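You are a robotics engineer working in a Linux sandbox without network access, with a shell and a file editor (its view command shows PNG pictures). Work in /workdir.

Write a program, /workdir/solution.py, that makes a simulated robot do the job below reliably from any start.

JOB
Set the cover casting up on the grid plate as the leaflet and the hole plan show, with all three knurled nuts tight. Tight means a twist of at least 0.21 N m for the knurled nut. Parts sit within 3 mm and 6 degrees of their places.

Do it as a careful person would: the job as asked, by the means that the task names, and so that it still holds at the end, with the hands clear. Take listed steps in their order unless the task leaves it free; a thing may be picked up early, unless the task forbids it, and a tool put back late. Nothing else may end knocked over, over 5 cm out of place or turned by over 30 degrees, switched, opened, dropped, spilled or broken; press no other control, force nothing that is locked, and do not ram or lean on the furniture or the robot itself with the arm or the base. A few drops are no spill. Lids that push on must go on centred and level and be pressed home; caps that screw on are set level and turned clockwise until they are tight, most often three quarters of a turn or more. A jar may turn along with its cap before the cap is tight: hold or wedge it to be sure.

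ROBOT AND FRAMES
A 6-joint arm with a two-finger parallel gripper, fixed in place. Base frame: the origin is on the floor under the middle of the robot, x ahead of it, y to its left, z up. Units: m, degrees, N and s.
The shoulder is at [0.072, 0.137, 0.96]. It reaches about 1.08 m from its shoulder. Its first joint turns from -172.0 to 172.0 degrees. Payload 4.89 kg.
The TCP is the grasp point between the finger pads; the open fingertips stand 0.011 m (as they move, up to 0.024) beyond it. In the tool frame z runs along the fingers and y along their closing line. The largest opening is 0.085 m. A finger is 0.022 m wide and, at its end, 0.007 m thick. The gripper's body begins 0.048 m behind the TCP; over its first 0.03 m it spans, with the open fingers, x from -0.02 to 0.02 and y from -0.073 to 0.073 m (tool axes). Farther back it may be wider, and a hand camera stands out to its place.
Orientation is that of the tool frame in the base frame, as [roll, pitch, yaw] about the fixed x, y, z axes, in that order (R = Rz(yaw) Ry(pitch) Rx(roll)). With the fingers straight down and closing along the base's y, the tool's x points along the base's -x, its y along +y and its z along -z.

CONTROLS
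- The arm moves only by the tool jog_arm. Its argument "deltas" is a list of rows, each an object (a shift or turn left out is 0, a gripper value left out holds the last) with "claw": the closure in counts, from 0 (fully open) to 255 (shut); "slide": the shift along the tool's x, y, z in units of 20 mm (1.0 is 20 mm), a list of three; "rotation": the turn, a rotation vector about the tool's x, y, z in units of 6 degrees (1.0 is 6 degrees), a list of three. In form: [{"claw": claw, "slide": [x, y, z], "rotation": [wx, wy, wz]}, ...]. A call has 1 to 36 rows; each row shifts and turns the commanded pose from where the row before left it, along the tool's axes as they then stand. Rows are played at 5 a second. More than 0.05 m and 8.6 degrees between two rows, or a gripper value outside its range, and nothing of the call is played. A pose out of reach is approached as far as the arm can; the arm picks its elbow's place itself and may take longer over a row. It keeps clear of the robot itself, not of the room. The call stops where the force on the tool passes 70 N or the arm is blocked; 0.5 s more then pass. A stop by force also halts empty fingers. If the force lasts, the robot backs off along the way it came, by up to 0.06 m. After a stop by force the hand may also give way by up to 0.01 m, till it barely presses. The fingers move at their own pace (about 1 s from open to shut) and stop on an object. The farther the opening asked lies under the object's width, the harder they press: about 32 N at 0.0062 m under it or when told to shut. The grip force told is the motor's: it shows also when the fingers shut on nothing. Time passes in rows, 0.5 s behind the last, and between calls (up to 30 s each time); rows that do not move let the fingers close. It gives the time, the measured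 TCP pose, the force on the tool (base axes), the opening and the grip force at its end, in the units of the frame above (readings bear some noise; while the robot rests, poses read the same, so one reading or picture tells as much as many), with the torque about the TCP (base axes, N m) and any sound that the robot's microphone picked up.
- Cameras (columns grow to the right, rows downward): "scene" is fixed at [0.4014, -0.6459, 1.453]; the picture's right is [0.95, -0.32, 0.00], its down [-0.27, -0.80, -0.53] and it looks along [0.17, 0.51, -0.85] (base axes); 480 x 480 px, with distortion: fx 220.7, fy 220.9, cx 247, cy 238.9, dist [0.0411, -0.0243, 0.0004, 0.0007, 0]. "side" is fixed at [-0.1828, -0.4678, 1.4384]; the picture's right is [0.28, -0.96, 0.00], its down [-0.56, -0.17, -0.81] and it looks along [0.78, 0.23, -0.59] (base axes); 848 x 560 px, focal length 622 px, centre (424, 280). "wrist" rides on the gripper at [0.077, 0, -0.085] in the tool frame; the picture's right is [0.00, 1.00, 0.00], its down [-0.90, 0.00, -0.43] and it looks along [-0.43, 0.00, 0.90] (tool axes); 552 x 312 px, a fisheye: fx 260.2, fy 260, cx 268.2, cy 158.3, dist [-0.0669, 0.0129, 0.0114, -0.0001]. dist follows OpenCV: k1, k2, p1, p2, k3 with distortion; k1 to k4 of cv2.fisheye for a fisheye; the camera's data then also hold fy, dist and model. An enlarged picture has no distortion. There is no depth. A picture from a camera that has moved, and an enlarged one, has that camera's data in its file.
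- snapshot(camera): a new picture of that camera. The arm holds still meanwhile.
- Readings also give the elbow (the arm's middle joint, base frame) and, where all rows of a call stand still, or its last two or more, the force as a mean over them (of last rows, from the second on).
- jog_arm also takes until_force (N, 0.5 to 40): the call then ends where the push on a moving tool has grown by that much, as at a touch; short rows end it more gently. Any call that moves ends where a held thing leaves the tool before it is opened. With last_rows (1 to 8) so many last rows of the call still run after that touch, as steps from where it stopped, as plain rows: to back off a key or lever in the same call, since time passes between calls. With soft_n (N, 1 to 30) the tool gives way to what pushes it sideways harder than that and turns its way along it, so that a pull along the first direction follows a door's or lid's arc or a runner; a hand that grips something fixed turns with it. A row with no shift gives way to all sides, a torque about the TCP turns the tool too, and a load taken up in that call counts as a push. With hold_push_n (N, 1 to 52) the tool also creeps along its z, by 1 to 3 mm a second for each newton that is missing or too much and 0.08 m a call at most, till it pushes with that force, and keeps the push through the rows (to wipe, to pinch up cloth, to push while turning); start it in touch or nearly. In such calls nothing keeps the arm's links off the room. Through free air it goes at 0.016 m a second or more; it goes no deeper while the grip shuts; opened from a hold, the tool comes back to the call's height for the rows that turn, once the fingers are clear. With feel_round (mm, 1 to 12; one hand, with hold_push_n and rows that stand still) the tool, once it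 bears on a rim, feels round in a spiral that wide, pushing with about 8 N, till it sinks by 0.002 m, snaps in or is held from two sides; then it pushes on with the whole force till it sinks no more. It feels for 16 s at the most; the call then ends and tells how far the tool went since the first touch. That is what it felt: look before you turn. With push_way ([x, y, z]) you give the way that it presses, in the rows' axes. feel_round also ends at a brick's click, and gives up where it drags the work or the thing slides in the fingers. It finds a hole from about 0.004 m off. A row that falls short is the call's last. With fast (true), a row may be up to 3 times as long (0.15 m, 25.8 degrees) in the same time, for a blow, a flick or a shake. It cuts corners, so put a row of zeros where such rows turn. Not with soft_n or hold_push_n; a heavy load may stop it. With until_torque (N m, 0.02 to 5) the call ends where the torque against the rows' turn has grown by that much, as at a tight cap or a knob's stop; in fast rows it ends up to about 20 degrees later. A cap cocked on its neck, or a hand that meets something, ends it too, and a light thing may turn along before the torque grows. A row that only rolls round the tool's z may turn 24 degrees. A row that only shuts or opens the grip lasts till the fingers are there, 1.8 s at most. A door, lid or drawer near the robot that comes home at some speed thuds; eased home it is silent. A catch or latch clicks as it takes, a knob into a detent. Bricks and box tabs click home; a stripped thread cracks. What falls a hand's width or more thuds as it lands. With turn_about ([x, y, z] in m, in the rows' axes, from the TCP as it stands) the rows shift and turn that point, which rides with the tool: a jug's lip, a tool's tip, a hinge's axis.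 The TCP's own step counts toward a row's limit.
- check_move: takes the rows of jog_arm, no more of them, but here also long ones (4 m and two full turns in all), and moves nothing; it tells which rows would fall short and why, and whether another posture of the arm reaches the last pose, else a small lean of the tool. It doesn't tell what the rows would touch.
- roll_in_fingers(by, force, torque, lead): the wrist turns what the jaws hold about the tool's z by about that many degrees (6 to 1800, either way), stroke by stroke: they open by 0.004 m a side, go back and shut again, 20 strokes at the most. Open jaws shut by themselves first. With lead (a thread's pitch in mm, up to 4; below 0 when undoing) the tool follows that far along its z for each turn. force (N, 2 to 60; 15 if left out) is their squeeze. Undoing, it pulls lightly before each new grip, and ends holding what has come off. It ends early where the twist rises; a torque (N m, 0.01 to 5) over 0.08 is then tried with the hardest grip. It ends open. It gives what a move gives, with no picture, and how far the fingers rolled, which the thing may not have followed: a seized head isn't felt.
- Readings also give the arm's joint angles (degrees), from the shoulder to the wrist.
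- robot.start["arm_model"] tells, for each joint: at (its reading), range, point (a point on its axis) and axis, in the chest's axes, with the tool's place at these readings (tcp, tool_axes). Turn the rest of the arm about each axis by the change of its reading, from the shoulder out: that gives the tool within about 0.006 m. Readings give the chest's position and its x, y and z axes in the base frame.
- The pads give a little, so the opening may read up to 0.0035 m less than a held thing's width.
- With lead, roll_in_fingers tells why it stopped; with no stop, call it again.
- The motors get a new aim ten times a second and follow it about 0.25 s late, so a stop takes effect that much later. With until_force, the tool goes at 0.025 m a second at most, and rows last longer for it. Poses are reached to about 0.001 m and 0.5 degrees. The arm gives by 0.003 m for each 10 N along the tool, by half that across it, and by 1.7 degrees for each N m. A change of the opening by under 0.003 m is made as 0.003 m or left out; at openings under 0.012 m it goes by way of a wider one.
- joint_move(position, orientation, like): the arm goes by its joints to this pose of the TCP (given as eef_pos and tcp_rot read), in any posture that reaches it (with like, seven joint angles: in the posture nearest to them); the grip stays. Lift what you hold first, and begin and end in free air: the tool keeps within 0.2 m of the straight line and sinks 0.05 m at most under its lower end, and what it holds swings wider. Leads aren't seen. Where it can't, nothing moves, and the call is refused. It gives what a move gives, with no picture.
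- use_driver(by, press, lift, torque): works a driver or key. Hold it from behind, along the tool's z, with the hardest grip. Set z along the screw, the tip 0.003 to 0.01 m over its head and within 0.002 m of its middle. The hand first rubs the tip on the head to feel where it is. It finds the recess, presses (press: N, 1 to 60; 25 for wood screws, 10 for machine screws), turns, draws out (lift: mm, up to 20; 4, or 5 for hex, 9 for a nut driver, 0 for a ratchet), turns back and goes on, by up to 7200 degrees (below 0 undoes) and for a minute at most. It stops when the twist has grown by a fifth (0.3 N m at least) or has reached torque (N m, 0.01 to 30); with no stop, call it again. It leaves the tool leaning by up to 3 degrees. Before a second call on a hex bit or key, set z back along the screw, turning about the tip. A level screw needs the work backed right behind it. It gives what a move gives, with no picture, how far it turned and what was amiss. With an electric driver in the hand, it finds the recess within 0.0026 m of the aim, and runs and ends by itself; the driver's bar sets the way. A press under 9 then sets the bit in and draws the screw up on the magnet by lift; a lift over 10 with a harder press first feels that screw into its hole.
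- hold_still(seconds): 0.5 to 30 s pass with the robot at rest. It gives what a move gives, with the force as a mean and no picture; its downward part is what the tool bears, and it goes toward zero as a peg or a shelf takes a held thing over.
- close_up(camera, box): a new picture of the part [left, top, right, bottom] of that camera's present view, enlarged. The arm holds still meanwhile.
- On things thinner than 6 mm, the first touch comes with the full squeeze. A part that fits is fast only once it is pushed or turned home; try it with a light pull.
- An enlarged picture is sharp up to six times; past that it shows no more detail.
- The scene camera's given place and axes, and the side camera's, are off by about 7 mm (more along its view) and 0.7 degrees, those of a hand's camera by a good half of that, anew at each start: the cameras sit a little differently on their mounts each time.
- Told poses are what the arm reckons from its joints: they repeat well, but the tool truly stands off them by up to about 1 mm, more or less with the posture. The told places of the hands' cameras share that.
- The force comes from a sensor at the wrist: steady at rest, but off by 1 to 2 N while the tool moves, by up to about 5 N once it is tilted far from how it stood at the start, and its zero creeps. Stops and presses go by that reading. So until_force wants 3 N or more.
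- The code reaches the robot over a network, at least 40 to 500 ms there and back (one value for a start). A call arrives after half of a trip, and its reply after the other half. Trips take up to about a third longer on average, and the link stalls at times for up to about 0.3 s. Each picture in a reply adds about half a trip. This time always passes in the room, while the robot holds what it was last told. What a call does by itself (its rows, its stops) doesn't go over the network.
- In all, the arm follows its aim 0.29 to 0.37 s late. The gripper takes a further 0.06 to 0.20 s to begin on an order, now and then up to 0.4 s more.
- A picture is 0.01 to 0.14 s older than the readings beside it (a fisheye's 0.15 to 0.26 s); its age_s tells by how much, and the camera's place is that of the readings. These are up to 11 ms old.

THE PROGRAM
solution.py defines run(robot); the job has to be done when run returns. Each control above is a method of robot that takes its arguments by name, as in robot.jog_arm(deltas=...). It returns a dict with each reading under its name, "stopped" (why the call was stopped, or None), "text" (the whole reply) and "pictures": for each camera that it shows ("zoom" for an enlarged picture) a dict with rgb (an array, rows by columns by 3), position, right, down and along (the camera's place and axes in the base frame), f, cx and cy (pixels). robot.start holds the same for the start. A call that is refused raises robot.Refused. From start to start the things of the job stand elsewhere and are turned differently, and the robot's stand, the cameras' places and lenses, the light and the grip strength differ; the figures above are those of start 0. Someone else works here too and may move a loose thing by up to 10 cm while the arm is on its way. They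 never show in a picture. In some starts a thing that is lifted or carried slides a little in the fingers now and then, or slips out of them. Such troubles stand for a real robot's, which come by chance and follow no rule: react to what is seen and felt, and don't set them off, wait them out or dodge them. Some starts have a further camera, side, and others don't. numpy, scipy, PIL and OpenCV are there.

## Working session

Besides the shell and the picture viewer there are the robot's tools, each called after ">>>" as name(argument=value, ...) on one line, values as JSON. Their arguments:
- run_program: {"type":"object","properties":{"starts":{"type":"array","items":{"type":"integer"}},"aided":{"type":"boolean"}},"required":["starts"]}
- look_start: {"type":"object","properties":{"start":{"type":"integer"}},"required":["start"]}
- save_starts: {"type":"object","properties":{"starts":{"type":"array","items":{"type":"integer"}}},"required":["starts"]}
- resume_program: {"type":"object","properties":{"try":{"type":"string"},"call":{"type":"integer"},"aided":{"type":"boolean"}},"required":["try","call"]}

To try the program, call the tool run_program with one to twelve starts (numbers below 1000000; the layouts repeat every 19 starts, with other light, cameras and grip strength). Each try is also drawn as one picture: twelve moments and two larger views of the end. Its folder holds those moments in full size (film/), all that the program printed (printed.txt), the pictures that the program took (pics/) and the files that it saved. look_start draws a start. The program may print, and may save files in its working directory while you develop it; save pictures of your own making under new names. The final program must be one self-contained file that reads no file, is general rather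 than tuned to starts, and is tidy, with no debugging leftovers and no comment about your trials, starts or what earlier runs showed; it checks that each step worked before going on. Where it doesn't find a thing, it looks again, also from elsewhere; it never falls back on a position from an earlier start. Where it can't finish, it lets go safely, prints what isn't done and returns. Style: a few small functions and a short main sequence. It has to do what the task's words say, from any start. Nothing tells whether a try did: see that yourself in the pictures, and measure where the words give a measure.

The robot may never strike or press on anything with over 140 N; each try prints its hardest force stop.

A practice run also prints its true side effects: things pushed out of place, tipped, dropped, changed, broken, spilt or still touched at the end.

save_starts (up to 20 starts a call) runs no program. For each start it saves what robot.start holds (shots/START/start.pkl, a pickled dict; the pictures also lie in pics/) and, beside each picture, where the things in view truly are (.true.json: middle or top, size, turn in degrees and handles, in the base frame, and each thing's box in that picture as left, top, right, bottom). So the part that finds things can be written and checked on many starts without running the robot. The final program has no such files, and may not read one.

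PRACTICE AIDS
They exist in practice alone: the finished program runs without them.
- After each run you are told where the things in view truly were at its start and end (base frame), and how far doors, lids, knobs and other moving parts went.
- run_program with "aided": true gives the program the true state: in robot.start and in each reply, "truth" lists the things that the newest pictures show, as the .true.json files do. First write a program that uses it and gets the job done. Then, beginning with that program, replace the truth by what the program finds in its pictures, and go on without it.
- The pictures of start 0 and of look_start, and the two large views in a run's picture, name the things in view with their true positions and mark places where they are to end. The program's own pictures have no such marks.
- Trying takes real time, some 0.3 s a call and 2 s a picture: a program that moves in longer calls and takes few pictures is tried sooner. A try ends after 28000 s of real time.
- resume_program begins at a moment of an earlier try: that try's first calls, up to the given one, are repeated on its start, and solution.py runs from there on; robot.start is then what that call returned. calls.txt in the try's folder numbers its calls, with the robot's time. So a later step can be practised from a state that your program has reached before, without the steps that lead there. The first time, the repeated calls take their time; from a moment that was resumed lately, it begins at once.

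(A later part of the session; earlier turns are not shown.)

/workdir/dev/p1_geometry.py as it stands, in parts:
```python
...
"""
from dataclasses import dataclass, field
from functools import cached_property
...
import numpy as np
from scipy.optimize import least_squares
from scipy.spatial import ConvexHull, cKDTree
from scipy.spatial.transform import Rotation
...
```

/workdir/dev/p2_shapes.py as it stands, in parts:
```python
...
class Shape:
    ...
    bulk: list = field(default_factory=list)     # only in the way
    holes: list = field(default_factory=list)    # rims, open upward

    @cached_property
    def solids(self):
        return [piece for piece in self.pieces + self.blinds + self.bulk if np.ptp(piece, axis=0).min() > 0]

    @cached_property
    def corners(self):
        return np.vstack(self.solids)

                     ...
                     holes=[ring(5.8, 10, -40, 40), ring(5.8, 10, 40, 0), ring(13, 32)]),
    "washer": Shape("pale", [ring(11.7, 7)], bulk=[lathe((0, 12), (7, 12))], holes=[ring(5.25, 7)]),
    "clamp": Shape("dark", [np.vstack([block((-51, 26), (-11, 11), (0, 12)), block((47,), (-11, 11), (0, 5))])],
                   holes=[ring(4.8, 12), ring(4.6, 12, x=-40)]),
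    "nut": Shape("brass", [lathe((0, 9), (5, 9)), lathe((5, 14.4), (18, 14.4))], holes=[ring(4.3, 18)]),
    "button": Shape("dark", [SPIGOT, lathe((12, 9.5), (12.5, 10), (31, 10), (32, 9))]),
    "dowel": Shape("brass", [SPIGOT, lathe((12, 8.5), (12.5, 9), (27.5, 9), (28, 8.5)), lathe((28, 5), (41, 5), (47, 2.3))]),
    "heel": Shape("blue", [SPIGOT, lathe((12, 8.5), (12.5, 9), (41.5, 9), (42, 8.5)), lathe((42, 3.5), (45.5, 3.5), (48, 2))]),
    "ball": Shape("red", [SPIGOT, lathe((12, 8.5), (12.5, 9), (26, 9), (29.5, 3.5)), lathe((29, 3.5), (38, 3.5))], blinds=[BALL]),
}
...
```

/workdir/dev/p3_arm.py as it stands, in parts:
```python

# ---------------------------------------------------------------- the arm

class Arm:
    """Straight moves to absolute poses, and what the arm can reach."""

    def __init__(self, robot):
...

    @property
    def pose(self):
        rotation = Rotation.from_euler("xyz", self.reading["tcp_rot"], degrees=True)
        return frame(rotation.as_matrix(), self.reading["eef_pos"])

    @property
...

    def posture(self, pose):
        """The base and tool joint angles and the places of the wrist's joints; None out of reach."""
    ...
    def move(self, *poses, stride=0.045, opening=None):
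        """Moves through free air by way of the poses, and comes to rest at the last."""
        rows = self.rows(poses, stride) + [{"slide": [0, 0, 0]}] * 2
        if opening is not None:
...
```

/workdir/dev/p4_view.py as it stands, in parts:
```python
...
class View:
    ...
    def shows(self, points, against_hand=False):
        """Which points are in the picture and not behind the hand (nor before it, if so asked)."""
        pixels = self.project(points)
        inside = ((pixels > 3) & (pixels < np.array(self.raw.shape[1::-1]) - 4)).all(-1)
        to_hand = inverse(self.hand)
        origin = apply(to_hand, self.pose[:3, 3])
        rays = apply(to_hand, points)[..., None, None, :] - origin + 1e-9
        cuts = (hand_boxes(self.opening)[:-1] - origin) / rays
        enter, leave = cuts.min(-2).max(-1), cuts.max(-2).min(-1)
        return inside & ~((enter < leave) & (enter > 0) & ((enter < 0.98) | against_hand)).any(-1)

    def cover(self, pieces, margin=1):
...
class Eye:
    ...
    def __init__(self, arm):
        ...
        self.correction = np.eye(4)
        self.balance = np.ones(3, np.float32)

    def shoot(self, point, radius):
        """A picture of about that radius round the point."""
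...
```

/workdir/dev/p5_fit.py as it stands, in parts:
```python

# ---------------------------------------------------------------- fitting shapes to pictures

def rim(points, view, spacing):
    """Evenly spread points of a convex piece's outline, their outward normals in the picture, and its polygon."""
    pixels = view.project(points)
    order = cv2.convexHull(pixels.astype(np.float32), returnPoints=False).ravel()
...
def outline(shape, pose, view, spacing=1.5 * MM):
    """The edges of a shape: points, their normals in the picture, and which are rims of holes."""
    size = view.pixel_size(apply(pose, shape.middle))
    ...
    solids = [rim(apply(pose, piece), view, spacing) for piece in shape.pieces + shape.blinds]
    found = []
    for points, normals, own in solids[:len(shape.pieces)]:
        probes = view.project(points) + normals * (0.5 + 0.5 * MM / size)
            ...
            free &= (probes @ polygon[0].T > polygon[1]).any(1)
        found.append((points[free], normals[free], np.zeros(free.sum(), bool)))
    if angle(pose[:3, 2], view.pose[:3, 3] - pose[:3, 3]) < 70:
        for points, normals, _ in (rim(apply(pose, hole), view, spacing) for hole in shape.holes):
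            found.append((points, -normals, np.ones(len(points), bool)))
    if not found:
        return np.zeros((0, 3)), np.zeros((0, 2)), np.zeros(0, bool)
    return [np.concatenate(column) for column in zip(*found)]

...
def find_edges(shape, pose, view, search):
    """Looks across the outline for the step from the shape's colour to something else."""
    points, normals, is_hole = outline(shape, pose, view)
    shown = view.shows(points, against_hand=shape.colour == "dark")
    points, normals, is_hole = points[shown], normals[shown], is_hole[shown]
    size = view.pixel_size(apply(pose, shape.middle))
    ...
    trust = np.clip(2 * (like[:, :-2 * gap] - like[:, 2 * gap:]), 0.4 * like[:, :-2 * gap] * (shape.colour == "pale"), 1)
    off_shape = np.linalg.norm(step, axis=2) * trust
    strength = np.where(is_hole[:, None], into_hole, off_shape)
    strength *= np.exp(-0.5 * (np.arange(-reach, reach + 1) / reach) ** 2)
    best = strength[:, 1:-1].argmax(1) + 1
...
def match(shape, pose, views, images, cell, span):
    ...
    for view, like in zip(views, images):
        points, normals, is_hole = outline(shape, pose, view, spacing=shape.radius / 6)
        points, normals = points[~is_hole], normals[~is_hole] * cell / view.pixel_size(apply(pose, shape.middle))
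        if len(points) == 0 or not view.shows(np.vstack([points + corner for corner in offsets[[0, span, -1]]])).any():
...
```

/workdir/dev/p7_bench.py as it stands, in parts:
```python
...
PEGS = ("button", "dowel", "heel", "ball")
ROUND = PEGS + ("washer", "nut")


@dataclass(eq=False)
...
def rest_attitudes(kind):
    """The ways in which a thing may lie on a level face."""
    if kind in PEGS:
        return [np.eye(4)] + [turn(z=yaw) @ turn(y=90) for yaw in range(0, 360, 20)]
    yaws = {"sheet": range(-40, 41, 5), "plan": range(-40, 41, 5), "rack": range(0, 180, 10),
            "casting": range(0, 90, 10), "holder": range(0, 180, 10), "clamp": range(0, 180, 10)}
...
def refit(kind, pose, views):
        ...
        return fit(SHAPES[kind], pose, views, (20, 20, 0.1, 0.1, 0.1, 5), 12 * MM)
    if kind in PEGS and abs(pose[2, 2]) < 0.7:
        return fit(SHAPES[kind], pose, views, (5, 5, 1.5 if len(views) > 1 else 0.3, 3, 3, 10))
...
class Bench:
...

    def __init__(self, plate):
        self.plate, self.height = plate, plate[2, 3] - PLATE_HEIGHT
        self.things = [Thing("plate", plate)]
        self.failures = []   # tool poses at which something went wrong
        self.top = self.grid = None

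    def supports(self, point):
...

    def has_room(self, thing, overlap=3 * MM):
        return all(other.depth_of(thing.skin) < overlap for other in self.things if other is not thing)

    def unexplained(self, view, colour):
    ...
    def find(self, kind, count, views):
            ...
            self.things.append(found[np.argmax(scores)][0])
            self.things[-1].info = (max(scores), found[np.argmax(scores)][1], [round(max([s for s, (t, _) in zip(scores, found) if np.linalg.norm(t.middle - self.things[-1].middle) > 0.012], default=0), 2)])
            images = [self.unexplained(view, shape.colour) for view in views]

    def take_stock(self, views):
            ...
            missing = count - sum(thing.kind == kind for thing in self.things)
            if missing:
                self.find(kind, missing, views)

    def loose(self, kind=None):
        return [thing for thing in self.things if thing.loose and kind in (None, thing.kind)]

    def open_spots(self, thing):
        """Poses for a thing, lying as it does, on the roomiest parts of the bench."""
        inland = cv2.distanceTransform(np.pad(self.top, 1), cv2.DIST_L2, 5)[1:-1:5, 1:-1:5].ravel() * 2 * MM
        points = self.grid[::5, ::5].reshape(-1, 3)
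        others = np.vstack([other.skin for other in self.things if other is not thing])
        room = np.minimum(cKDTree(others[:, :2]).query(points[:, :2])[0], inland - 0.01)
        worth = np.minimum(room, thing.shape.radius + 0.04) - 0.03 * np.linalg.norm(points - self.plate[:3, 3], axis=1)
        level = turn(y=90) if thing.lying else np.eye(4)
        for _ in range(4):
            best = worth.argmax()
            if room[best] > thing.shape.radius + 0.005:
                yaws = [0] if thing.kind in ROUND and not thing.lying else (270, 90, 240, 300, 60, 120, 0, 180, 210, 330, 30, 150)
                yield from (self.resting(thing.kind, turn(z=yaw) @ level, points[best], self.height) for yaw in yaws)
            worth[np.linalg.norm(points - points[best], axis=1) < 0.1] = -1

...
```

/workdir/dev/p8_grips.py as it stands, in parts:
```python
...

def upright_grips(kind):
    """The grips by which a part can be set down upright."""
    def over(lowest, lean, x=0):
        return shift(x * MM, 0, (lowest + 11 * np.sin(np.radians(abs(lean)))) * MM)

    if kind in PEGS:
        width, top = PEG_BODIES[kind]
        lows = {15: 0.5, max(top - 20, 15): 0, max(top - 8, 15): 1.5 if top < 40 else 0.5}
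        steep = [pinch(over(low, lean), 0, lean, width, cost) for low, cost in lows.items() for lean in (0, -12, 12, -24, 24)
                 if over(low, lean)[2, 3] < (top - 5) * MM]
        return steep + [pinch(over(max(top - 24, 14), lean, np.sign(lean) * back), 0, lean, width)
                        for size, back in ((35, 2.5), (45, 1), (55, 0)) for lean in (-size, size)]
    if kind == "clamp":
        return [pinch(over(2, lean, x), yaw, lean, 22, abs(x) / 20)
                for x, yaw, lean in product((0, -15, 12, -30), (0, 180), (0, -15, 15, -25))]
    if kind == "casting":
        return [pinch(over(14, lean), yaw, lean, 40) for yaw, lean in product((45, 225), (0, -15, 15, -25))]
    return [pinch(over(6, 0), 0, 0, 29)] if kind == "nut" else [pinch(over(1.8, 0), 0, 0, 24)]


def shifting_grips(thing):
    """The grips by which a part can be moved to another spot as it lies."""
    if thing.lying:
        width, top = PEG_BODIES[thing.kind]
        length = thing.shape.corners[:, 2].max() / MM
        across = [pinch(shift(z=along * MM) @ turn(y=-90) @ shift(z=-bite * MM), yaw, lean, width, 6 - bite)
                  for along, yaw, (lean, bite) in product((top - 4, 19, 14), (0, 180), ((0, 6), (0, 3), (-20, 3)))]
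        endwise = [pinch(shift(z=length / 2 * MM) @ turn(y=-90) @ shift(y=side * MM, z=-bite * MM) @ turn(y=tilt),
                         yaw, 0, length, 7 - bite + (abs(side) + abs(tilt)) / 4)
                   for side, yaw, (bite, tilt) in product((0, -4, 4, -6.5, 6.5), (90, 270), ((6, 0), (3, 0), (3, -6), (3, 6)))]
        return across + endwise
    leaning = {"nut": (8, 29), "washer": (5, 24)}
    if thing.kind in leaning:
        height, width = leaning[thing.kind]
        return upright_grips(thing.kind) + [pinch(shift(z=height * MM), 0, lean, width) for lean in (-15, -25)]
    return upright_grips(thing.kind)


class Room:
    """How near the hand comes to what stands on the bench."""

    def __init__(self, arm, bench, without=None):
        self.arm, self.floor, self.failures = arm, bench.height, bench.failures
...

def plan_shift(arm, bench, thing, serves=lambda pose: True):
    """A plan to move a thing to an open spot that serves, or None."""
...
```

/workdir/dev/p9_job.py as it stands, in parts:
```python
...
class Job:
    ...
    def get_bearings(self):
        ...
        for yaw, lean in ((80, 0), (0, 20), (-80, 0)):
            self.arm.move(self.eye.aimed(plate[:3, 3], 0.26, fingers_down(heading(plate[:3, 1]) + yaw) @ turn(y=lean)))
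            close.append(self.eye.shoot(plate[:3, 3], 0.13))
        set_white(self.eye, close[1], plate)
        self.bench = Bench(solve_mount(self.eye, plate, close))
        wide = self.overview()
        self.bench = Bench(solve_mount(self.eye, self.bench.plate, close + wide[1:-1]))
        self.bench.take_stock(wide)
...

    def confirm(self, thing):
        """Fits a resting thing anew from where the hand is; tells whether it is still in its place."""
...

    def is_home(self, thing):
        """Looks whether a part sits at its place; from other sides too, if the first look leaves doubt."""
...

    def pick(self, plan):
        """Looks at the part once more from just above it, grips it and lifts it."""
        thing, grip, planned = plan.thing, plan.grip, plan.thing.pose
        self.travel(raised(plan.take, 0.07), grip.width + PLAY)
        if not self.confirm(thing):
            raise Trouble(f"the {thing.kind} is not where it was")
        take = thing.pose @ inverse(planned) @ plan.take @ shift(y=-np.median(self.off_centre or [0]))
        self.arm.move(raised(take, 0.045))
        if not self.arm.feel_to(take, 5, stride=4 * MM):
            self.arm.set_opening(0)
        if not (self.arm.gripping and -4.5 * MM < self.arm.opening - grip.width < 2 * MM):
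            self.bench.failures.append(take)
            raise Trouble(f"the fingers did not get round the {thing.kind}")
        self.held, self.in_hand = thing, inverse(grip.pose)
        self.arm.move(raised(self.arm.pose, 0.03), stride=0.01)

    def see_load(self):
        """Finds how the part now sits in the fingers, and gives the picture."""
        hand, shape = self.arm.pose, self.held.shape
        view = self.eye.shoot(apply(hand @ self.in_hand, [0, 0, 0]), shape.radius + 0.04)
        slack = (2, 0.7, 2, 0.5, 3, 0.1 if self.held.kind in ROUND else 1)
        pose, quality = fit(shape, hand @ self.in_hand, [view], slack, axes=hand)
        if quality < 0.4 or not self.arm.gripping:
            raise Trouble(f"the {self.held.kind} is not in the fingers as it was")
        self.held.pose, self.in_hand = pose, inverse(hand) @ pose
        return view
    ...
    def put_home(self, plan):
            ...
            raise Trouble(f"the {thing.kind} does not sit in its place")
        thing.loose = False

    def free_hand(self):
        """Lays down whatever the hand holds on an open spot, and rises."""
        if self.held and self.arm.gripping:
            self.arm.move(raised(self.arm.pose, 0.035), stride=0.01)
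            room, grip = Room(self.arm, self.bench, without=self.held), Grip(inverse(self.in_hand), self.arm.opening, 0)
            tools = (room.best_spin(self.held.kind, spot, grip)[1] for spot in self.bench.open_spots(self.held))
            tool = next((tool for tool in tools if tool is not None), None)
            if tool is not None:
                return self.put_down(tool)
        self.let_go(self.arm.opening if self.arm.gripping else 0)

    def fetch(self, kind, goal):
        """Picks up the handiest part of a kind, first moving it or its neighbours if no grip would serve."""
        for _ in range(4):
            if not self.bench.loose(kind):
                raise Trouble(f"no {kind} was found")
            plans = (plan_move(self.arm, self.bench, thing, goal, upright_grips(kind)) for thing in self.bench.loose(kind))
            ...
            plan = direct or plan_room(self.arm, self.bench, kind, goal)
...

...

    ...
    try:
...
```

View /workdir/v/a.jpg

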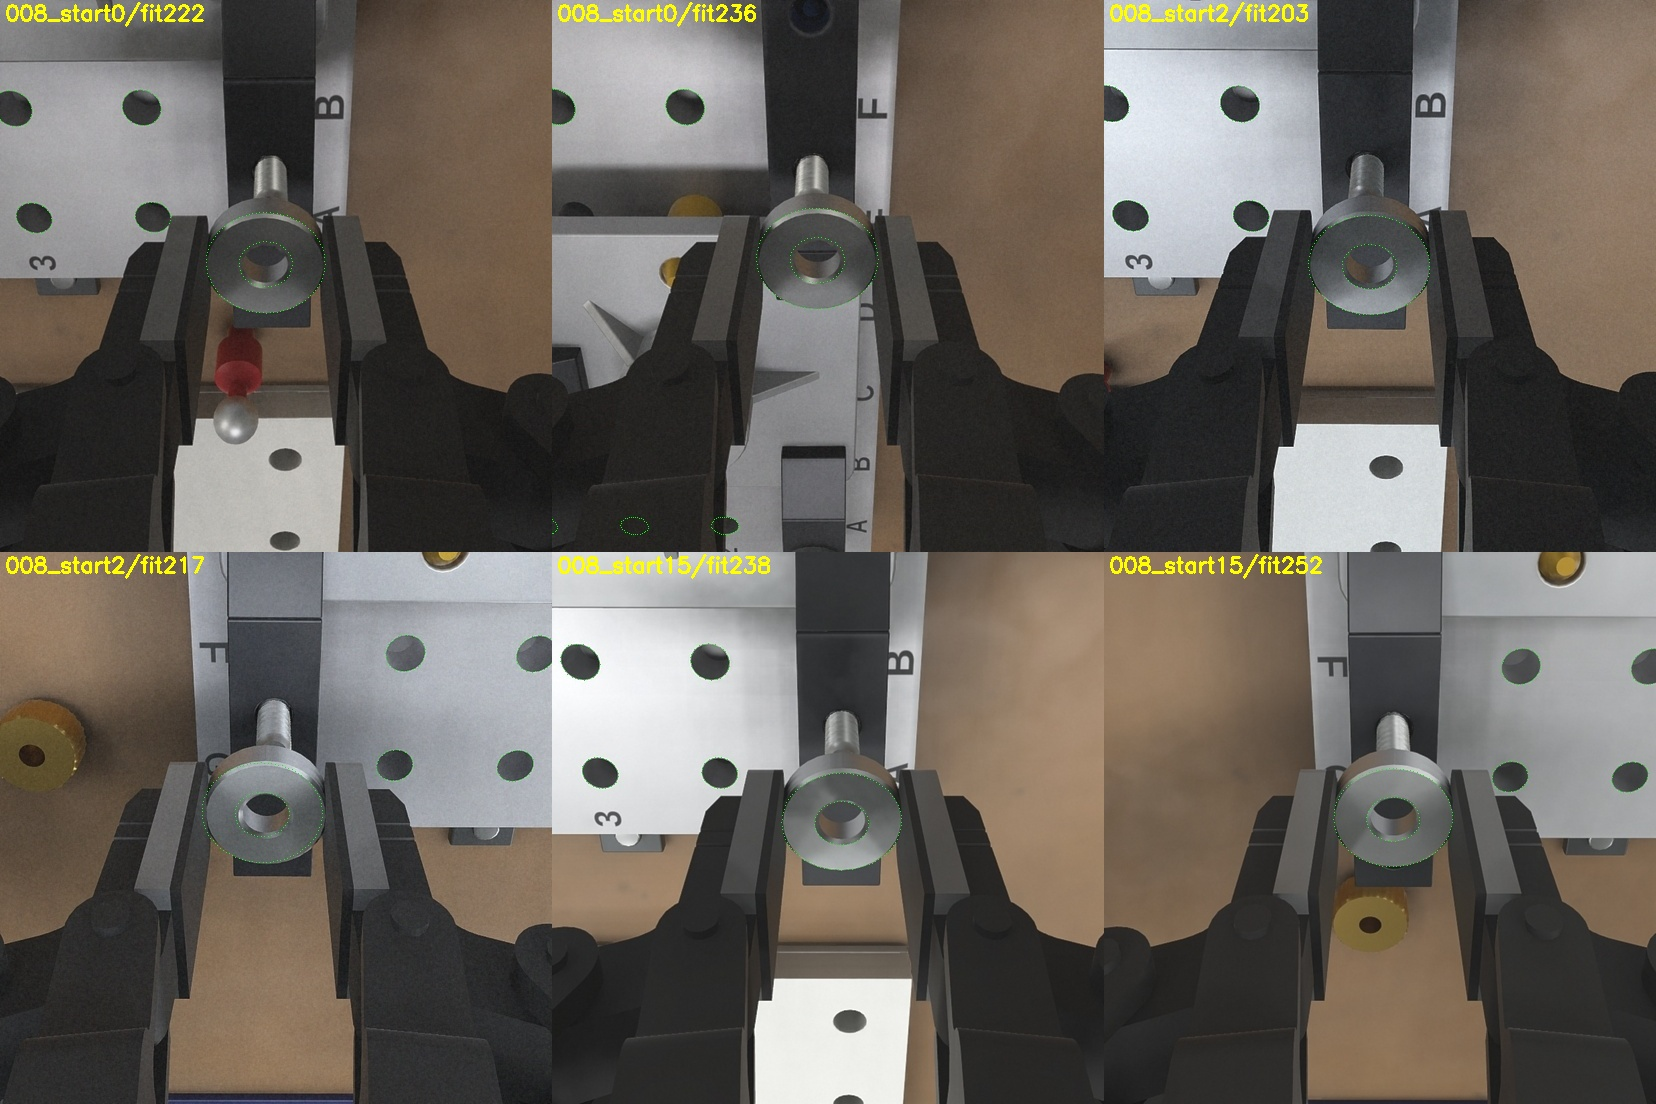

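```bash
cd /workdir/dev; cp -r /workdir/dev /workdir/dev_008; python3 - <<'E'
import re
def sub(f,a,b,n=1):
    s=open(f).read(); assert s.count(a)>=1,(f,a); open(f,"w").write(s.replace(a,b) if n==0 else s.replace(a,b,n))
# shapes
sub("p2_shapes.py",'''    holes: list = field(default_factory=list)    # rims, open upward
''','''    holes: list = field(default_factory=list)    # rims of dark holes, open upward
    tops: list = field(default_factory=list)     # rims of flat faces that look up,
    feet: list = field(default_factory=list)     # and of those that look down
''')
sub("p2_shapes.py",'''bulk=[lathe((0, 12), (7, 12))], holes=[ring(5.25, 7)]),''','''bulk=[lathe((0, 12), (7, 12))], tops=[ring(11.3, 7), ring(5.25, 7)]),''')
sub("p2_shapes.py",'''    "nut": Shape("brass", [lathe((0, 9), (5, 9)), lathe((5, 14.4), (18, 14.4))], holes=[ring(4.3, 18)]),
    "button": Shape("dark", [SPIGOT, lathe((12, 9.5), (12.5, 10), (31, 10), (32, 9))]),
''','''    "nut": Shape("brass", [lathe((0, 9), (5, 9)), lathe((5, 14.4), (18, 14.4))],
                 holes=[ring(4.3, 18)], feet=[ring(4.3, 0), ring(9, 0)]),
    "button": Shape("dark", [SPIGOT, lathe((12, 9.5), (12.5, 10), (31, 10), (32, 9))],
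                    tops=[ring(9, 32)], feet=[ring(4.6, 0), ring(9.5, 12)]),
''')
sub("p5_fit.py",'''# ---------------------------------------------------------------- fitting shapes to pictures
''','''# ---------------------------------------------------------------- fitting shapes to pictures

SIDE, HOLE, FACE = range(3)   # the sorts of edge

''')
sub("p5_fit.py",'''their normals in the picture, and which are rims of holes."""''','''their normals in the picture, and their sorts."""''')
sub("p5_fit.py",'''    found = []
    for points, normals, own in solids''','''    found = [(np.zeros((0, 3)), np.zeros((0, 2)), np.zeros(0))]
    for points, normals, _ in solids''')
sub("p5_fit.py",'''        found.append((points[free], normals[free], np.zeros(free.sum(), bool)))
    if angle(pose[:3, 2], view.pose[:3, 3] - pose[:3, 3]) < 70:
        for points, normals, _ in (rim(apply(pose, hole), view, spacing) for hole in shape.holes):
            found.append((points, -normals, np.ones(len(points), bool)))
    if not found:
        return np.zeros((0, 3)), np.zeros((0, 2)), np.zeros(0, bool)
''','''        found.append((points[free], normals[free], np.full(free.sum(), SIDE)))
    for rims, facing, sort in ((shape.holes, 1, HOLE), (shape.tops, 1, FACE), (shape.feet, -1, FACE)):
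        if angle(facing * pose[:3, 2], view.pose[:3, 3] - pose[:3, 3]) < 70:
            for points, normals, _ in (rim(apply(pose, circle), view, spacing) for circle in rims):
                found.append((points, -normals, np.full(len(points), sort)))
''')
sub("p5_fit.py","points, normals, is_hole = outline(shape, pose, view)\n","points, normals, sorts = outline(shape, pose, view)\n")
sub("p5_fit.py","points, normals, is_hole = points[shown], normals[shown], is_hole[shown]","points, normals, sorts = points[shown], normals[shown], sorts[shown, None]")
sub("p5_fit.py",'''    off_shape = np.linalg.norm(step, axis=2) * trust
    strength = np.where(is_hole[:, None], into_hole, off_shape)
''','''    strength = np.where(sorts == HOLE, into_hole, np.linalg.norm(step, axis=2) * np.where(sorts == SIDE, trust, 1))
''')
sub("p5_fit.py","points, normals, is_hole = outline(shape, pose, view, spacing","points, normals, sorts = outline(shape, pose, view, spacing")
sub("p5_fit.py","points[~is_hole], normals[~is_hole] *","points[sorts == SIDE], normals[sorts == SIDE] *")
sub("p7_bench.py",'''    if kind in PEGS:
        return [np.eye(4)] + [turn(z=yaw) @ turn(y=90) for yaw in range(0, 360, 20)]
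''','''    if kind in PEGS + ("nut",):
        on_head = [turn(y=180)] * (kind in ("button", "nut"))
        return [np.eye(4), *on_head] + [turn(z=yaw) @ turn(y=90) for yaw in range(0, 360, 20)]
''')
sub("p7_bench.py","if kind in PEGS and abs(pose[2, 2]) < 0.7:","if abs(pose[2, 2]) < 0.7:")
sub("p7_bench.py",'''            self.things[-1].info = (max(scores), found[np.argmax(scores)][1], [round(max([s for s, (t, _) in zip(scores, found) if np.linalg.norm(t.middle - self.things[-1].middle) > 0.012], default=0), 2)])
''','')
E
cat t_survey.py; cat > /tmp/t2.py <<'E'
exec(open("/workdir/dev/data.py").read())
def setup(s,run):
    d,arm,eye=load(s,run); eye.correction=d["correction"]; eye.balance=d["balance"]
    b=Bench(d["things"][0][1]); b.things=[Thing(k,p,l) for k,p,l in d["things"] if not l]
    def view(n):
        _,z,w=next(p for p in d["pics"] if p[0]==n); v=View(z,eye); v.opening=w; return v
    return d,b,view
ims=[]
for s,ns in ((3,(65,86,105,179,194,206,53,23,38)),(13,(51,23,37))):
    d,b,view=setup(s,"008")
    for n in ns:
        v=view(n); seed=v.at_height(np.array([276.,276]),b.height+0.013)
        b.supports=lambda p:{b.height}
        c=b.candidate("button",seed,[v],[v.colours["dark"]])
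        print(s,n,[(round(t.pose[2,2],1),round(q,2)) for t,q in c])
        t,q=max(c,key=lambda p:p[1]); ims.append(cv2.resize(draw(v,[("button",t.pose,f"{n} {q:.2f}")]),(400,400)))
tile(ims,4,"/workdir/v/a.jpg")
E
python3 /tmp/t2.py
```

```text
import sys,time
exec(open("/workdir/dev/data.py").read())
NAMES={"rest button":"button","bullet dowel":"dowel","heel post":"heel","probe ball post":"ball","cover casting":"casting","strap clamp":"clamp","thick washer":"washer"}
for s in [int(a) for a in sys.argv[1:]] or STARTS:
    arm,eye,plate,views=prepared(s); b=Bench(plate); b.find_top(views); t0=time.time(); tt=[]
    for k,n in {**FURNITURE,**PARTS}.items():
        t=time.time(); b.find(k,n,views); tt.append(round(time.time()-t,1))
    print("start",s,"time",tt,len(b.things))
    tr=truth(s)
    for th in b.things[1:]:
        c=[(np.linalg.norm(np.array(t['centre'])-th.middle),t) for t in tr if NAMES.get(t['name'])==th.kind]
        e=min(c,key=lambda x:x[0]) if c else None
        err=np.round((th.middle-e[1]['centre'])*1000,1) if e else ''
        bad=e is not None and (e[0]>0.0035)
        if bad or th.info[0]<0.45 or th.info[1]<0.6 or th.kind=="button":
            print("  ",th.kind,np.round(apply(inverse(plate),th.middle)*1000),"tilt",round(angle(th.pose[:3,2],UP)),e[1]['tilt'] if e else '',"err",err,"score %.2f q %.2f"%th.info[:2],[float(x) for x in th.info[2]])
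    tile([draw(v,[(t.kind,t.pose) for t in b.things],1,False) for v in views],3,f"/workdir/v/s{s}.png")
3 65 [(np.float64(-1.0), np.float64(0.54)), (np.float64(-0.0), np.float64(0.92)), (np.float64(-0.0), np.float64(0.89))]
3 86 [(np.float64(-1.0), np.float64(0.74)), (np.float64(0.1), np.float64(0.35)), (np.float64(-0.1), np.float64(0.39))]
3 105 [(np.float64(-1.0), np.float64(0.82)), (np.float64(1.0), np.float64(0.53)), (np.float64(0.1), np.float64(0.46))]
3 179 [(np.float64(-1.0), np.float64(0.76)), (np.float64(0.1), np.float64(0.42)), (np.float64(-0.3), np.float64(0.53))]
3 194 [(np.float64(-1.0), np.float64(0.88)), (np.float64(1.0), np.float64(0.54)), (np.float64(0.1), np.float64(0.48))]
3 206 [(np.float64(-1.0), np.float64(0.79)), (np.float64(0.1), np.float64(0.59)), (np.float64(0.1), np.float64(0.51))]
3 53 [(np.float64(-0.0), np.float64(0.42)), (np.float64(-0.0), np.float64(0.37)), (np.float64(0.1), np.float64(0.35))]
3 23 [(np.float64(1.0), np.float64(0.79)), (np.float64(-1.0), np.float64(0.35)), (np.float64(-0.1), np.float64(0.44))]
3 38 [(np.float64(1.0), np.float64(0.86)), (np.float64(-1.0), np.float64(0.23)), (np.float64(-0.0), np.float64(0.44))]
13 51 [(np.float64(-1.0), np.float64(0.46)), (np.float64(1.0), np.float64(0.54)), (np.float64(0.0), np.float64(0.21))]
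13 23 [(np.float64(-1.0), np.float64(0.59)), (np.float64(1.0), np.float64(0.85)), (np.float64(-0.1), np.float64(0.37))]
13 37 [(np.float64(-1.0), np.float64(0.54)), (np.float64(1.0), np.float64(0.77)), (np.float64(-0.1), np.float64(0.31))]
```

View /workdir/v/a.jpg

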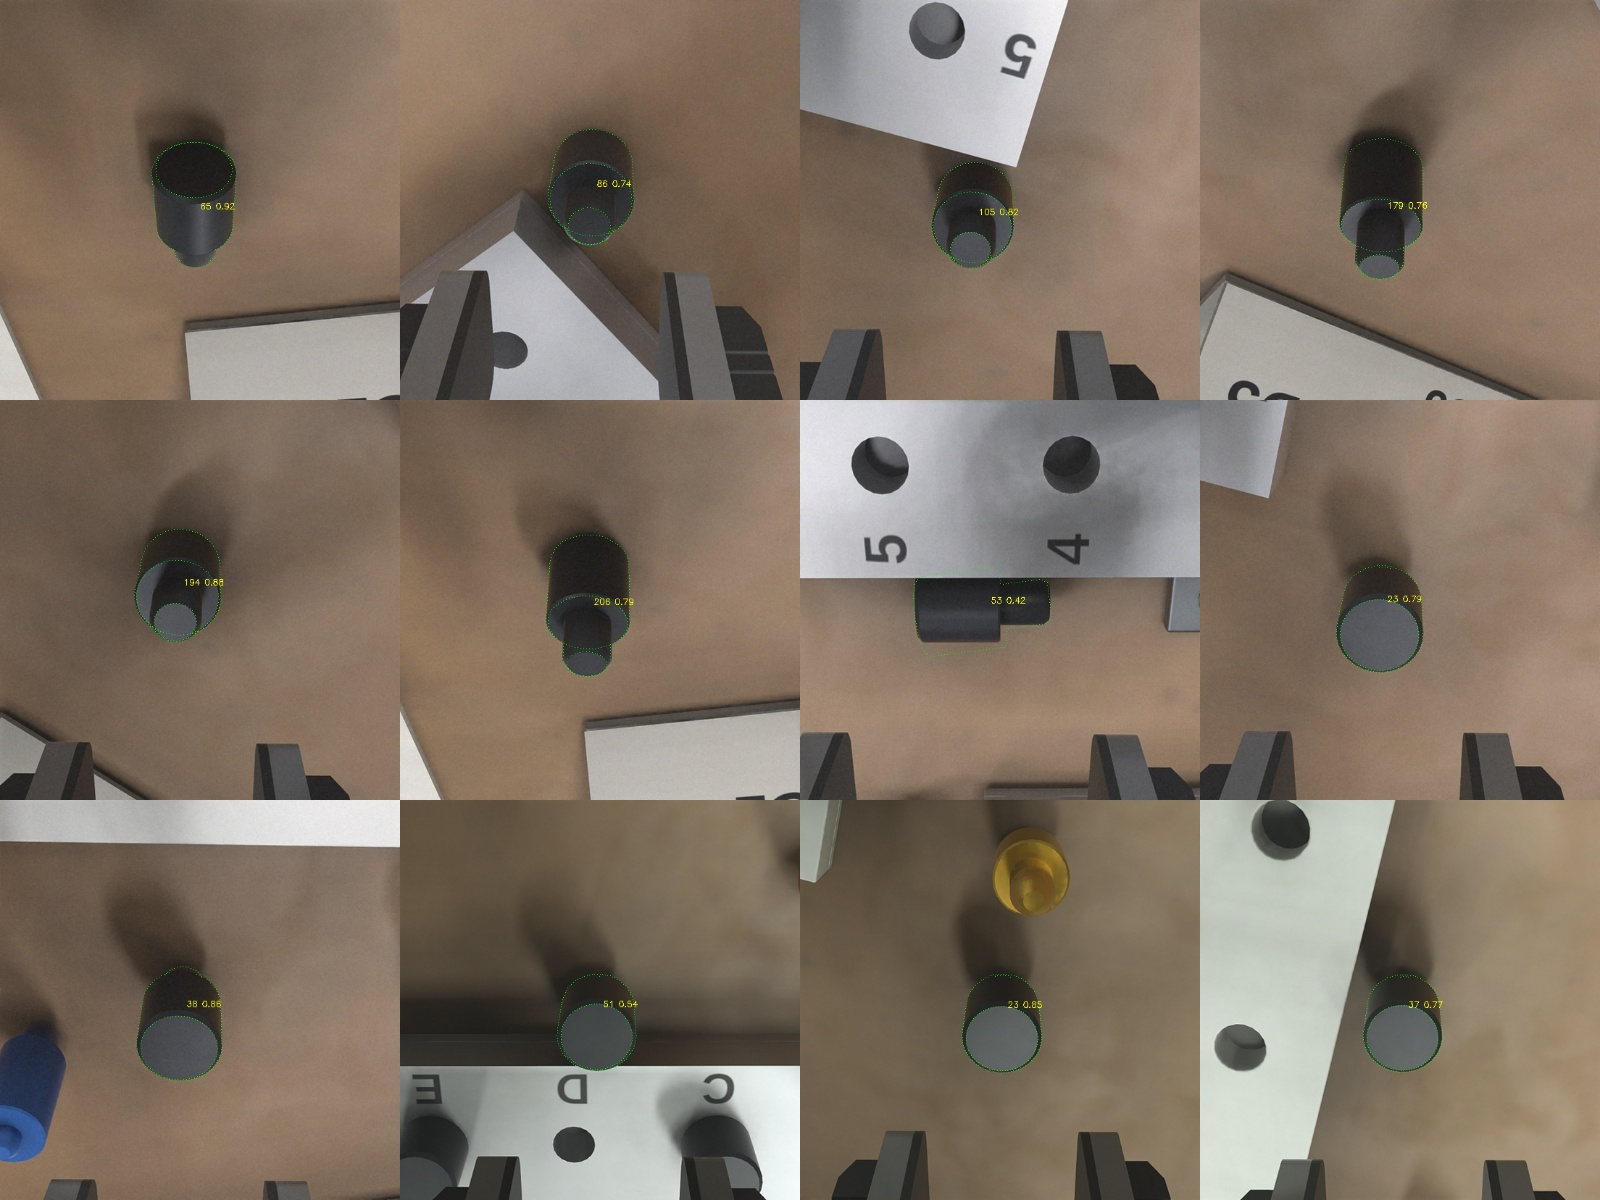

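```bash
cd /workdir/dev; cat > /tmp/ed.py <<'E'
def sub(f,a,b,n=1):
    f="/workdir/dev/"+f; s=open(f).read(); assert s.count(a)>=1,(f,a); open(f,"w").write(s.replace(a,b) if n==0 else s.replace(a,b,n))
E
python3 - <<'E'
exec(open("/tmp/ed.py").read())
# occlusion
sub("p4_view.py",'''        """Which points are in the picture and not behind the hand (nor before it, if so asked)."""
        pixels = self.project(points)
        inside = ((pixels > 3) & (pixels < np.array(self.raw.shape[1::-1]) - 4)).all(-1)
        to_hand = inverse(self.hand)
        origin = apply(to_hand, self.pose[:3, 3])
        rays = apply(to_hand, points)[..., None, None, :] - origin + 1e-9
        cuts = (hand_boxes(self.opening)[:-1] - origin) / rays
        enter, leave = cuts.min(-2).max(-1), cuts.max(-2).min(-1)
        return inside & ~((enter < leave) & (enter > 0) & ((enter < 0.98) | against_hand)).any(-1)
''','''        """Which points are in the picture, not hidden, and (if so asked) not seen against the hand."""
        pixels = self.project(points)
        shown = ((pixels > 3) & (pixels < np.array(self.raw.shape[1::-1]) - 4)).all(-1)
        hand = self.hand, hand_boxes(self.opening)[:-1], np.inf if against_hand else 0.98
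        for pose, boxes, share in [hand] + [(thing.pose, thing.shape.core, 1) for thing in self.eye.screens]:
            origin = (self.pose[:3, 3] - pose[:3, 3]) @ pose[:3, :3]
            cuts = (boxes - origin) / ((points - self.pose[:3, 3]) @ pose[:3, :3] + 1e-9)[:, None, None]
            enter, leave = cuts.min(-2).max(-1), cuts.max(-2).min(-1)
            shown &= ~((enter < leave) & (enter > 0) & (enter < share)).any(-1)
        return shown
''')
sub("p4_view.py",'''        self.balance = np.ones(3, np.float32)
''','''        self.balance = np.ones(3, np.float32)
        self.screens = []   # known things that hide others
''')
sub("p2_shapes.py",'''    @cached_property
    def faces(self):''','''    @cached_property
    def core(self):
        """A box just inside the first piece."""
        return np.array([[self.solids[0].min(0) + MM, self.solids[0].max(0) - MM]])

    @cached_property
    def faces(self):''')
# bench
sub("p7_bench.py",'''    @property
    def lying(self):
        return abs(self.pose[2, 2]) < 0.7
''','''    @property
    def tilt(self):
        """0 upright, 90 lying, 180 on its head."""
        return 90 * round(angle(self.pose[:3, 2], UP) / 90)
''')
sub("p7_bench.py",'''    def __init__(self, plate):
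        self.plate, self.height = plate, plate[2, 3] - PLATE_HEIGHT
        self.things = [Thing("plate", plate)]
        self.failures = []   # tool poses at which something went wrong
        self.top = self.grid = None
''','''    def __init__(self, plate, eye):
        self.plate, self.height, self.eye = plate, plate[2, 3] - PLATE_HEIGHT, eye
        self.things = [Thing("plate", plate)]
        self.failures = []   # tool poses at which something went wrong
        self.top = self.grid = None

    def note_screens(self):
        self.eye.screens = [thing for thing in self.things if not thing.loose and thing.kind in BROAD]
''')
sub("p7_bench.py",'''ROUND = PEGS + ("washer", "nut")
''','''ROUND = PEGS + ("washer", "nut")
BROAD = ("plate", "rack", "casting", "clamp")
''')
sub("p7_bench.py",'''    def has_room(self, thing, overlap=3 * MM):
        return all(other.depth_of(thing.skin) < overlap for other in self.things if other is not thing)
''','''    def has_room(self, thing, instead_of=None):
        return all(other.depth_of(thing.skin) < 3 * MM for other in self.things if other is not instead_of)
''')
sub("p7_bench.py",'''            if missing:
                self.find(kind, missing, views)
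''','''            if missing:
                self.note_screens()
                self.find(kind, missing, views)

    def recognise(self, thing, view):
        """Fits a thing anew to a close view; tells whether it lies as was thought. Fails if it is not there."""
        pose, quality = refit(thing.kind, thing.pose, [view])
        rivals = self.candidate(thing.kind, thing.middle, [view], [view.colours[thing.shape.colour]])
        rivals = [(rival.pose, merit) for rival, merit in rivals if merit > quality + 0.1 and self.has_room(rival, thing)]
        pose, quality = max(rivals + [(pose, quality)], key=lambda result: result[1])
        if quality < 0.45:
            raise Trouble(f"the {thing.kind} is not where it was")
        thing.pose, thought = pose, thing.pose
        return not rivals and alike(pose, thought, 6 * MM, 10)
''')
sub("p7_bench.py",'''    def open_spots(self, thing):
        """Poses for a thing, lying as it does, on the roomiest parts of the bench."""''','''    def open_spots(self, thing, tilt):
        """Poses of that tilt for a thing on the roomiest parts of the bench."""''')
sub("p7_bench.py",'''        level = turn(y=90) if thing.lying else np.eye(4)
''','')
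sub("p7_bench.py",'''                yaws = [0] if thing.kind in ROUND and not thing.lying else (270, 90, 240, 300, 60, 120, 0, 180, 210, 330, 30, 150)
                yield from (self.resting(thing.kind, turn(z=yaw) @ level, points[best], self.height) for yaw in yaws)
''','''                for yaw in [0] if thing.kind in ROUND and tilt != 90 else (270, 90, 240, 300, 60, 120, 0, 180, 210, 330, 30, 150):
                    yield self.resting(thing.kind, turn(z=yaw) @ turn(y=tilt), points[best], self.height)
''')
# grips
s=open("p8_grips.py").read()
a=s.index("def upright_grips"); b=s.index("class Room")
s=s[:a]+'''def over(lowest, lean, x=0):
    """The place for a pinch whose leaning fingertips reach down to that height (mm)."""
    return shift(x * MM, 0, (lowest + 11 * np.sin(np.radians(abs(lean)))) * MM)


def slanted_grips(kind):
    """The grips by which a peg or a nut can be taken lying and set down upright."""
    if kind == "nut":
        return [pinch(over(2.5, lean, np.sign(lean) * -3), 0, lean, 29) for lean in (-45, 45, -38, 38, -52, 52)]
    width, top = PEG_BODIES[kind]
    return [pinch(over(max(top - 24, 14), lean, np.sign(lean) * back), 0, lean, width)
            for size, back in ((35, 2.5), (45, 1), (55, 0)) for lean in (-size, size)]


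def upright_grips(kind):
    """The grips by which a part can be set in its place."""
    if kind in PEGS:
        width, top = PEG_BODIES[kind]
        lows = {15: 0.5, max(top - 20, 15): 0, max(top - 8, 15): 1.5 if top < 40 else 0.5}
        return [pinch(over(low, lean), 0, lean, width, cost) for low, cost in lows.items() for lean in (0, -12, 12, -24, 24)
                if over(low, lean)[2, 3] < (top - 5) * MM] + slanted_grips(kind)
    if kind == "clamp":
        return [pinch(over(2, lean, x), yaw, lean, 22, abs(x) / 20)
                for x, yaw, lean in product((0, -15, 12, -30), (0, 180), (0, -15, 15, -25))]
    if kind == "casting":
        return [pinch(over(14, lean), yaw, lean, 40) for yaw, lean in product((45, 225), (0, -15, 15, -25))]
    return [pinch(over(6, 0), 0, 0, 29)] if kind == "nut" else [pinch(over(1.8, 0), 0, 0, 24)]


def lying_grips(kind):
    """The grips from above on a lying peg or nut: across it, or by its two ends."""
    width, places = (29, [11]) if kind == "nut" else (PEG_BODIES[kind][0], (PEG_BODIES[kind][1] - 4, 19, 14))
    length = SHAPES[kind].corners[:, 2].max() / MM
    across = [pinch(shift(z=along * MM) @ turn(y=-90) @ shift(z=-bite * MM), yaw, lean, width, 6 - bite)
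              for along, yaw, (lean, bite) in product(places, (0, 180), ((0, 6), (0, 3), (-20, 3)))]
    endwise = [pinch(shift(z=length / 2 * MM) @ turn(y=-90) @ shift(y=side * MM, z=-bite * MM) @ turn(y=tilt),
                     yaw, 0, length, 7 - bite + (abs(side) + abs(tilt)) / 4)
               for side, yaw, (bite, tilt) in product((0, -4, 4, -6.5, 6.5), (90, 270), ((6, 0), (3, 0), (3, -6), (3, 6)))]
    return across + endwise


def shifting_grips(thing, tilt):
    """The grips by which a part can be moved to another spot, to rest there at that tilt."""
    kind = thing.kind
    if thing.tilt == 180:
        mirror = shift(z=(18 if kind == "nut" else 44) * MM) @ turn(y=180)
        grips = upright_grips(kind) if tilt == 180 else slanted_grips(kind)
        return [Grip(mirror @ grip.pose, grip.width, grip.cost) for grip in grips]
    if thing.tilt == 90:
        return lying_grips(kind) if tilt == 90 else slanted_grips(kind)
    leaning = {"nut": (8, 29), "washer": (5, 24)}
    if kind in leaning:
        height, width = leaning[kind]
        return upright_grips(kind) + [pinch(shift(z=height * MM), 0, lean, width) for lean in (-15, -25)]
    return upright_grips(kind)


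'''+s[b:]
a=s.index("def plan_shift")
s=s[:a]+'''def plan_shift(arm, bench, thing, tilt, serves=lambda pose: True):
    """A plan to set a thing down at that tilt on an open spot that serves, or None."""
    room = Room(arm, bench, without=thing)
    grips = [grip for grip in shifting_grips(thing, tilt) if room.best_spin(thing.kind, thing.pose, grip)[1] is not None]
    for spot in bench.open_spots(thing, tilt) if grips else []:
        plan = plan_move(arm, bench, thing, spot, grips)
        if plan and serves(spot):
            return plan
    return None


def ways_round(arm, bench, kind, goal):
    """For a part that no grip brings to its goal: tries to turn it over, to lay it handily, or to move a neighbour."""
    for wanted in bench.loose(kind):
        if wanted.tilt > (90 if kind in PEGS else 0):
            yield plan_shift(arm, bench, wanted, wanted.tilt - 90)
            yield plan_shift(arm, bench, wanted, wanted.tilt)
        else:
            yield plan_shift(arm, bench, wanted, wanted.tilt,
                             lambda spot: plan_move(arm, bench, wanted, goal, upright_grips(kind), spot))
    places = [thing.middle for thing in bench.loose(kind)] + [goal[:3, 3]]
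    gaps = {thing: cKDTree(thing.skin).query(places)[0].min() for thing in bench.loose() if thing.kind != kind}
    yield from (plan_shift(arm, bench, thing, thing.tilt) for thing in sorted(gaps, key=gaps.get) if gaps[thing] < 0.06)
'''
open("p8_grips.py","w").write(s)
# job
sub("p9_job.py",'''            self.arm.move(self.eye.aimed(plate[:3, 3], 0.26, fingers_down(heading(plate[:3, 1]) + yaw) @ turn(y=lean)))
''','''            attitude = fingers_down(heading(plate[:3, 1]) + yaw) @ turn(y=lean)
            self.arm.move(self.arm.within_reach(self.eye.aimed(plate[:3, 3], 0.26, attitude)))
''')
sub("p9_job.py","Bench(solve_mount(self.eye, plate, close))","Bench(solve_mount(self.eye, plate, close), self.eye)")
sub("p9_job.py","close + wide[1:-1]))","close + wide[1:-1]), self.eye)")
s=open("p9_job.py").read()
a=s.index("    def confirm"); b=s.index("    def is_home")
s=s[:a]+s[b:]
a=s.index("    def pick"); b=s.index("    def see_load")
s=s[:a]+'''    def pick(self, plan):
        """Looks at the part from just above it; grips and lifts it if it lies as was thought, and tells whether it did."""
        thing, grip, planned = plan.thing, plan.grip, plan.thing.pose
        self.bench.failures.append(plan.take)
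        self.travel(raised(plan.take, 0.07), grip.width + PLAY)
        as_thought = self.bench.recognise(thing, self.look_at(thing))
        if as_thought:
            self.close_on(thing.pose @ inverse(planned) @ plan.take @ shift(y=-np.median(self.off_centre or [0])), grip.width)
            self.held, self.in_hand = thing, inverse(grip.pose)
        self.bench.failures.pop()
        return as_thought

    def close_on(self, take, width):
        """Feels down to a part, grips it and lifts it a little; sets it back if it begins to slip."""
        self.arm.move(raised(take, 0.045))
        if not self.arm.feel_to(take, 5, stride=4 * MM):
            self.arm.set_opening(0)
        if not self.arm.grips(width):
            raise Trouble("the fingers did not get round it")
        if self.arm.jog(self.arm.rows([raised(self.arm.pose, 0.03)], 0.01) + PAUSE) or not self.arm.grips(width):
            if self.arm.gripping:
                self.arm.feel_to(take, 4, stride=4 * MM)
            raise Trouble("it slipped from the fingers")

'''+s[b:]
a=s.index("    def free_hand"); b=s.index("    def install")
s=s[:a]+'''    def free_hand(self):
        """Lays down whatever the hand holds, on an open spot if it has been carried."""
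        if self.held and self.arm.gripping:
            self.arm.move(raised(self.arm.pose, 0.035), stride=0.01)
            room, grip = Room(self.arm, self.bench, without=self.held), Grip(inverse(self.in_hand), self.arm.opening, 0)
            tools = (room.best_spin(self.held.kind, spot, grip)[1] for spot in self.bench.open_spots(self.held, self.held.tilt))
            tool = next((tool for tool in tools if tool is not None), None)
            if tool is not None:
                self.put_down(tool)
        if self.arm.gripping:
            self.let_go(self.arm.opening)
        self.held = None

    def fetch(self, kind, goal):
        """Picks up the handiest part of a kind, first moving it or its neighbours if no grip would serve."""
        for _ in range(8):
            if not self.bench.loose(kind):
                raise Trouble(f"no {kind} was found")
            plans = (plan_move(self.arm, self.bench, thing, goal, upright_grips(kind)) for thing in self.bench.loose(kind))
            direct = min(filter(None, plans), key=lambda plan: plan.cost, default=None)
            plan = direct or next(filter(None, ways_round(self.arm, self.bench, kind, goal)), None)
            if plan is None:
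                break
            if self.pick(plan):
                if direct:
                    return plan
                self.put_down(plan.put)
        raise Trouble(f"there is no room to grip the {kind}")

'''+s[b:]
a=s.index("def run(robot)")
s=s[:a]+'''def run(robot):
    job, to_do = Job(robot), list(STEPS)
    try:
        job.get_bearings()
        while to_do:
            job.install(*to_do[0])
            to_do.pop(0)
        print("The casting is set up and its three nuts are tight.")
    except (Trouble, robot.Refused) as trouble:
        print(f"Stopped: {trouble}. Not done:", ", ".join(f"{kind} at {name}" for kind, name, *_ in to_do))
    with suppress(Trouble, robot.Refused):
        job.free_hand()
        job.arm.move(job.arm.within_reach(raised(job.arm.pose, 0.12)))
'''
open("p9_job.py","w").write(s)
sub("p9_job.py",'''        thing.loose = False
''','''        thing.loose = False
        self.bench.note_screens()
''')
sub("p1_geometry.py","from dataclasses","from contextlib import suppress\nfrom dataclasses")
sub("p1_geometry.py","from scipy.optimize import least_squares\n","")
sub("p3_arm.py",'''# ---------------------------------------------------------------- the arm
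''','''# ---------------------------------------------------------------- the arm

PAUSE = [{"slide": [0, 0, 0]}] * 2

''')
sub("p3_arm.py",'+ [{"slide": [0, 0, 0]}] * 2','+ PAUSE',0)
sub("p3_arm.py",'''    def posture(self''','''    def grips(self, width):
        return self.gripping and -4.5 * MM < self.opening - width < 2 * MM

    def posture(self''')
E
grep -n "lying" p*.py; grep -n "least_squares" p*.py
```

```text
p7_bench.py:29:        """0 upright, 90 lying, 180 on its head."""
p8_grips.py:28:    """The grips by which a peg or a nut can be taken lying and set down upright."""
p8_grips.py:51:def lying_grips(kind):
p8_grips.py:52:    """The grips from above on a lying peg or nut: across it, or by its two ends."""
p8_grips.py:71:        return lying_grips(kind) if tilt == 90 else slanted_grips(kind)
```

```bash
cd /workdir/runs; for d in 008_start* 007_start18; do awk -v d=$d '/^line_up/{l=1} /fit #.* nut/{if(l){print d,$0;l=0}} /^pick/{l=0}' $d/log.txt; done | cut -c1-110; grep -h "fingers rolled" 008_start*/log.txt | sed 's/.*rolled: \([0-9.]*\).*/\1/' | paste - - - | awk '{print $1+$2+$3}' | sort -n | tr '\n' ' '
```

```text
008_start0   fit #264 nut q=0.82 d=[ 0.4 -1.2  1.6] r=[-0.2  0.2 -0. ]
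008_start0   fit #281 nut q=0.86 d=[ 0.  -1.2  0.4] r=[ 0.3 -0.  -0. ]
008_start0   fit #298 nut q=0.92 d=[-0.1 -1.2  0. ] r=[ 0.2 -0.3  0. ]
008_start1   fit #296 nut q=0.83 d=[-0.6 -1.   0.9] r=[ 0.1 -0.5 -0. ]
008_start1   fit #333 nut q=0.83 d=[-0.4 -1.2 -0. ] r=[-0.  -0.2 -0. ]
008_start1   fit #350 nut q=0.93 d=[-0.7 -0.8 -0.1] r=[-0.1 -0.5  0. ]
008_start15   fit #280 nut q=0.81 d=[-1.7  0.1  2.2] r=[ 0.  -0.5 -0. ]
008_start15   fit #297 nut q=0.88 d=[-0.5  0.6  1.5] r=[ 0.2 -0.5  0. ]
008_start15   fit #314 nut q=0.90 d=[-1.2  0.6  0.5] r=[-0.  -0.1  0. ]
008_start2   fit #245 nut q=0.86 d=[-0.2 -0.6  0.9] r=[ 0.1 -0.4 -0. ]
008_start2   fit #262 nut q=0.83 d=[-0.3 -0.6 -0.2] r=[ 0.  0. -0.]
008_start2   fit #279 nut q=0.87 d=[-0.3 -1.   0.4] r=[-0.   0.2 -0. ]
008_start4   fit #267 nut q=0.85 d=[-0.8 -0.7  2. ] r=[-0.  -0.7 -0. ]
008_start4   fit #284 nut q=0.86 d=[-0.7 -0.2  0.7] r=[ 0.1 -0.7 -0. ]
008_start4   fit #301 nut q=0.93 d=[ 0.2 -0.6  0.2] r=[-0.1  0.1 -0. ]
008_start5   fit #247 nut q=0.90 d=[ 0.4 -1.   0.5] r=[ 0.  -0.4  0. ]
008_start5   fit #264 nut q=0.83 d=[-1.  -0.9  0.9] r=[ 0.1 -0.8  0. ]
008_start5   fit #281 nut q=0.92 d=[-0.8 -0.8  1.1] r=[ 0.  -0.2  0. ]
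008_start8   fit #268 nut q=0.81 d=[-2.3  0.   0.9] r=[ 0.  -0.3  0. ]
008_start8   fit #307 nut q=0.90 d=[-1.1  0.5 -0.5] r=[ 0.2 -0.2 -0. ]
008_start8   fit #324 nut q=0.93 d=[-0.4  0.   0. ] r=[-0.1  0.2 -0. ]
007_start18   fit #225 nut q=0.88 d=[-0.5  1.1  0.2] r=[ 0.2 -0.  -0. ]
007_start18   fit #241 nut q=0.90 d=[-0.3  0.5 -0.8] r=[-0.   0.2  0. ]
007_start18   fit #257 nut q=0.92 d=[-0.5  1.2 -0.5] r=[ 0.2  0.4 -0. ]
2164 2165 2179 2185 2189 2189 2190 2190 2190 2193 2194 2196 2197 2197 2198 2199 2204 2207 2212 2212 2213 
```

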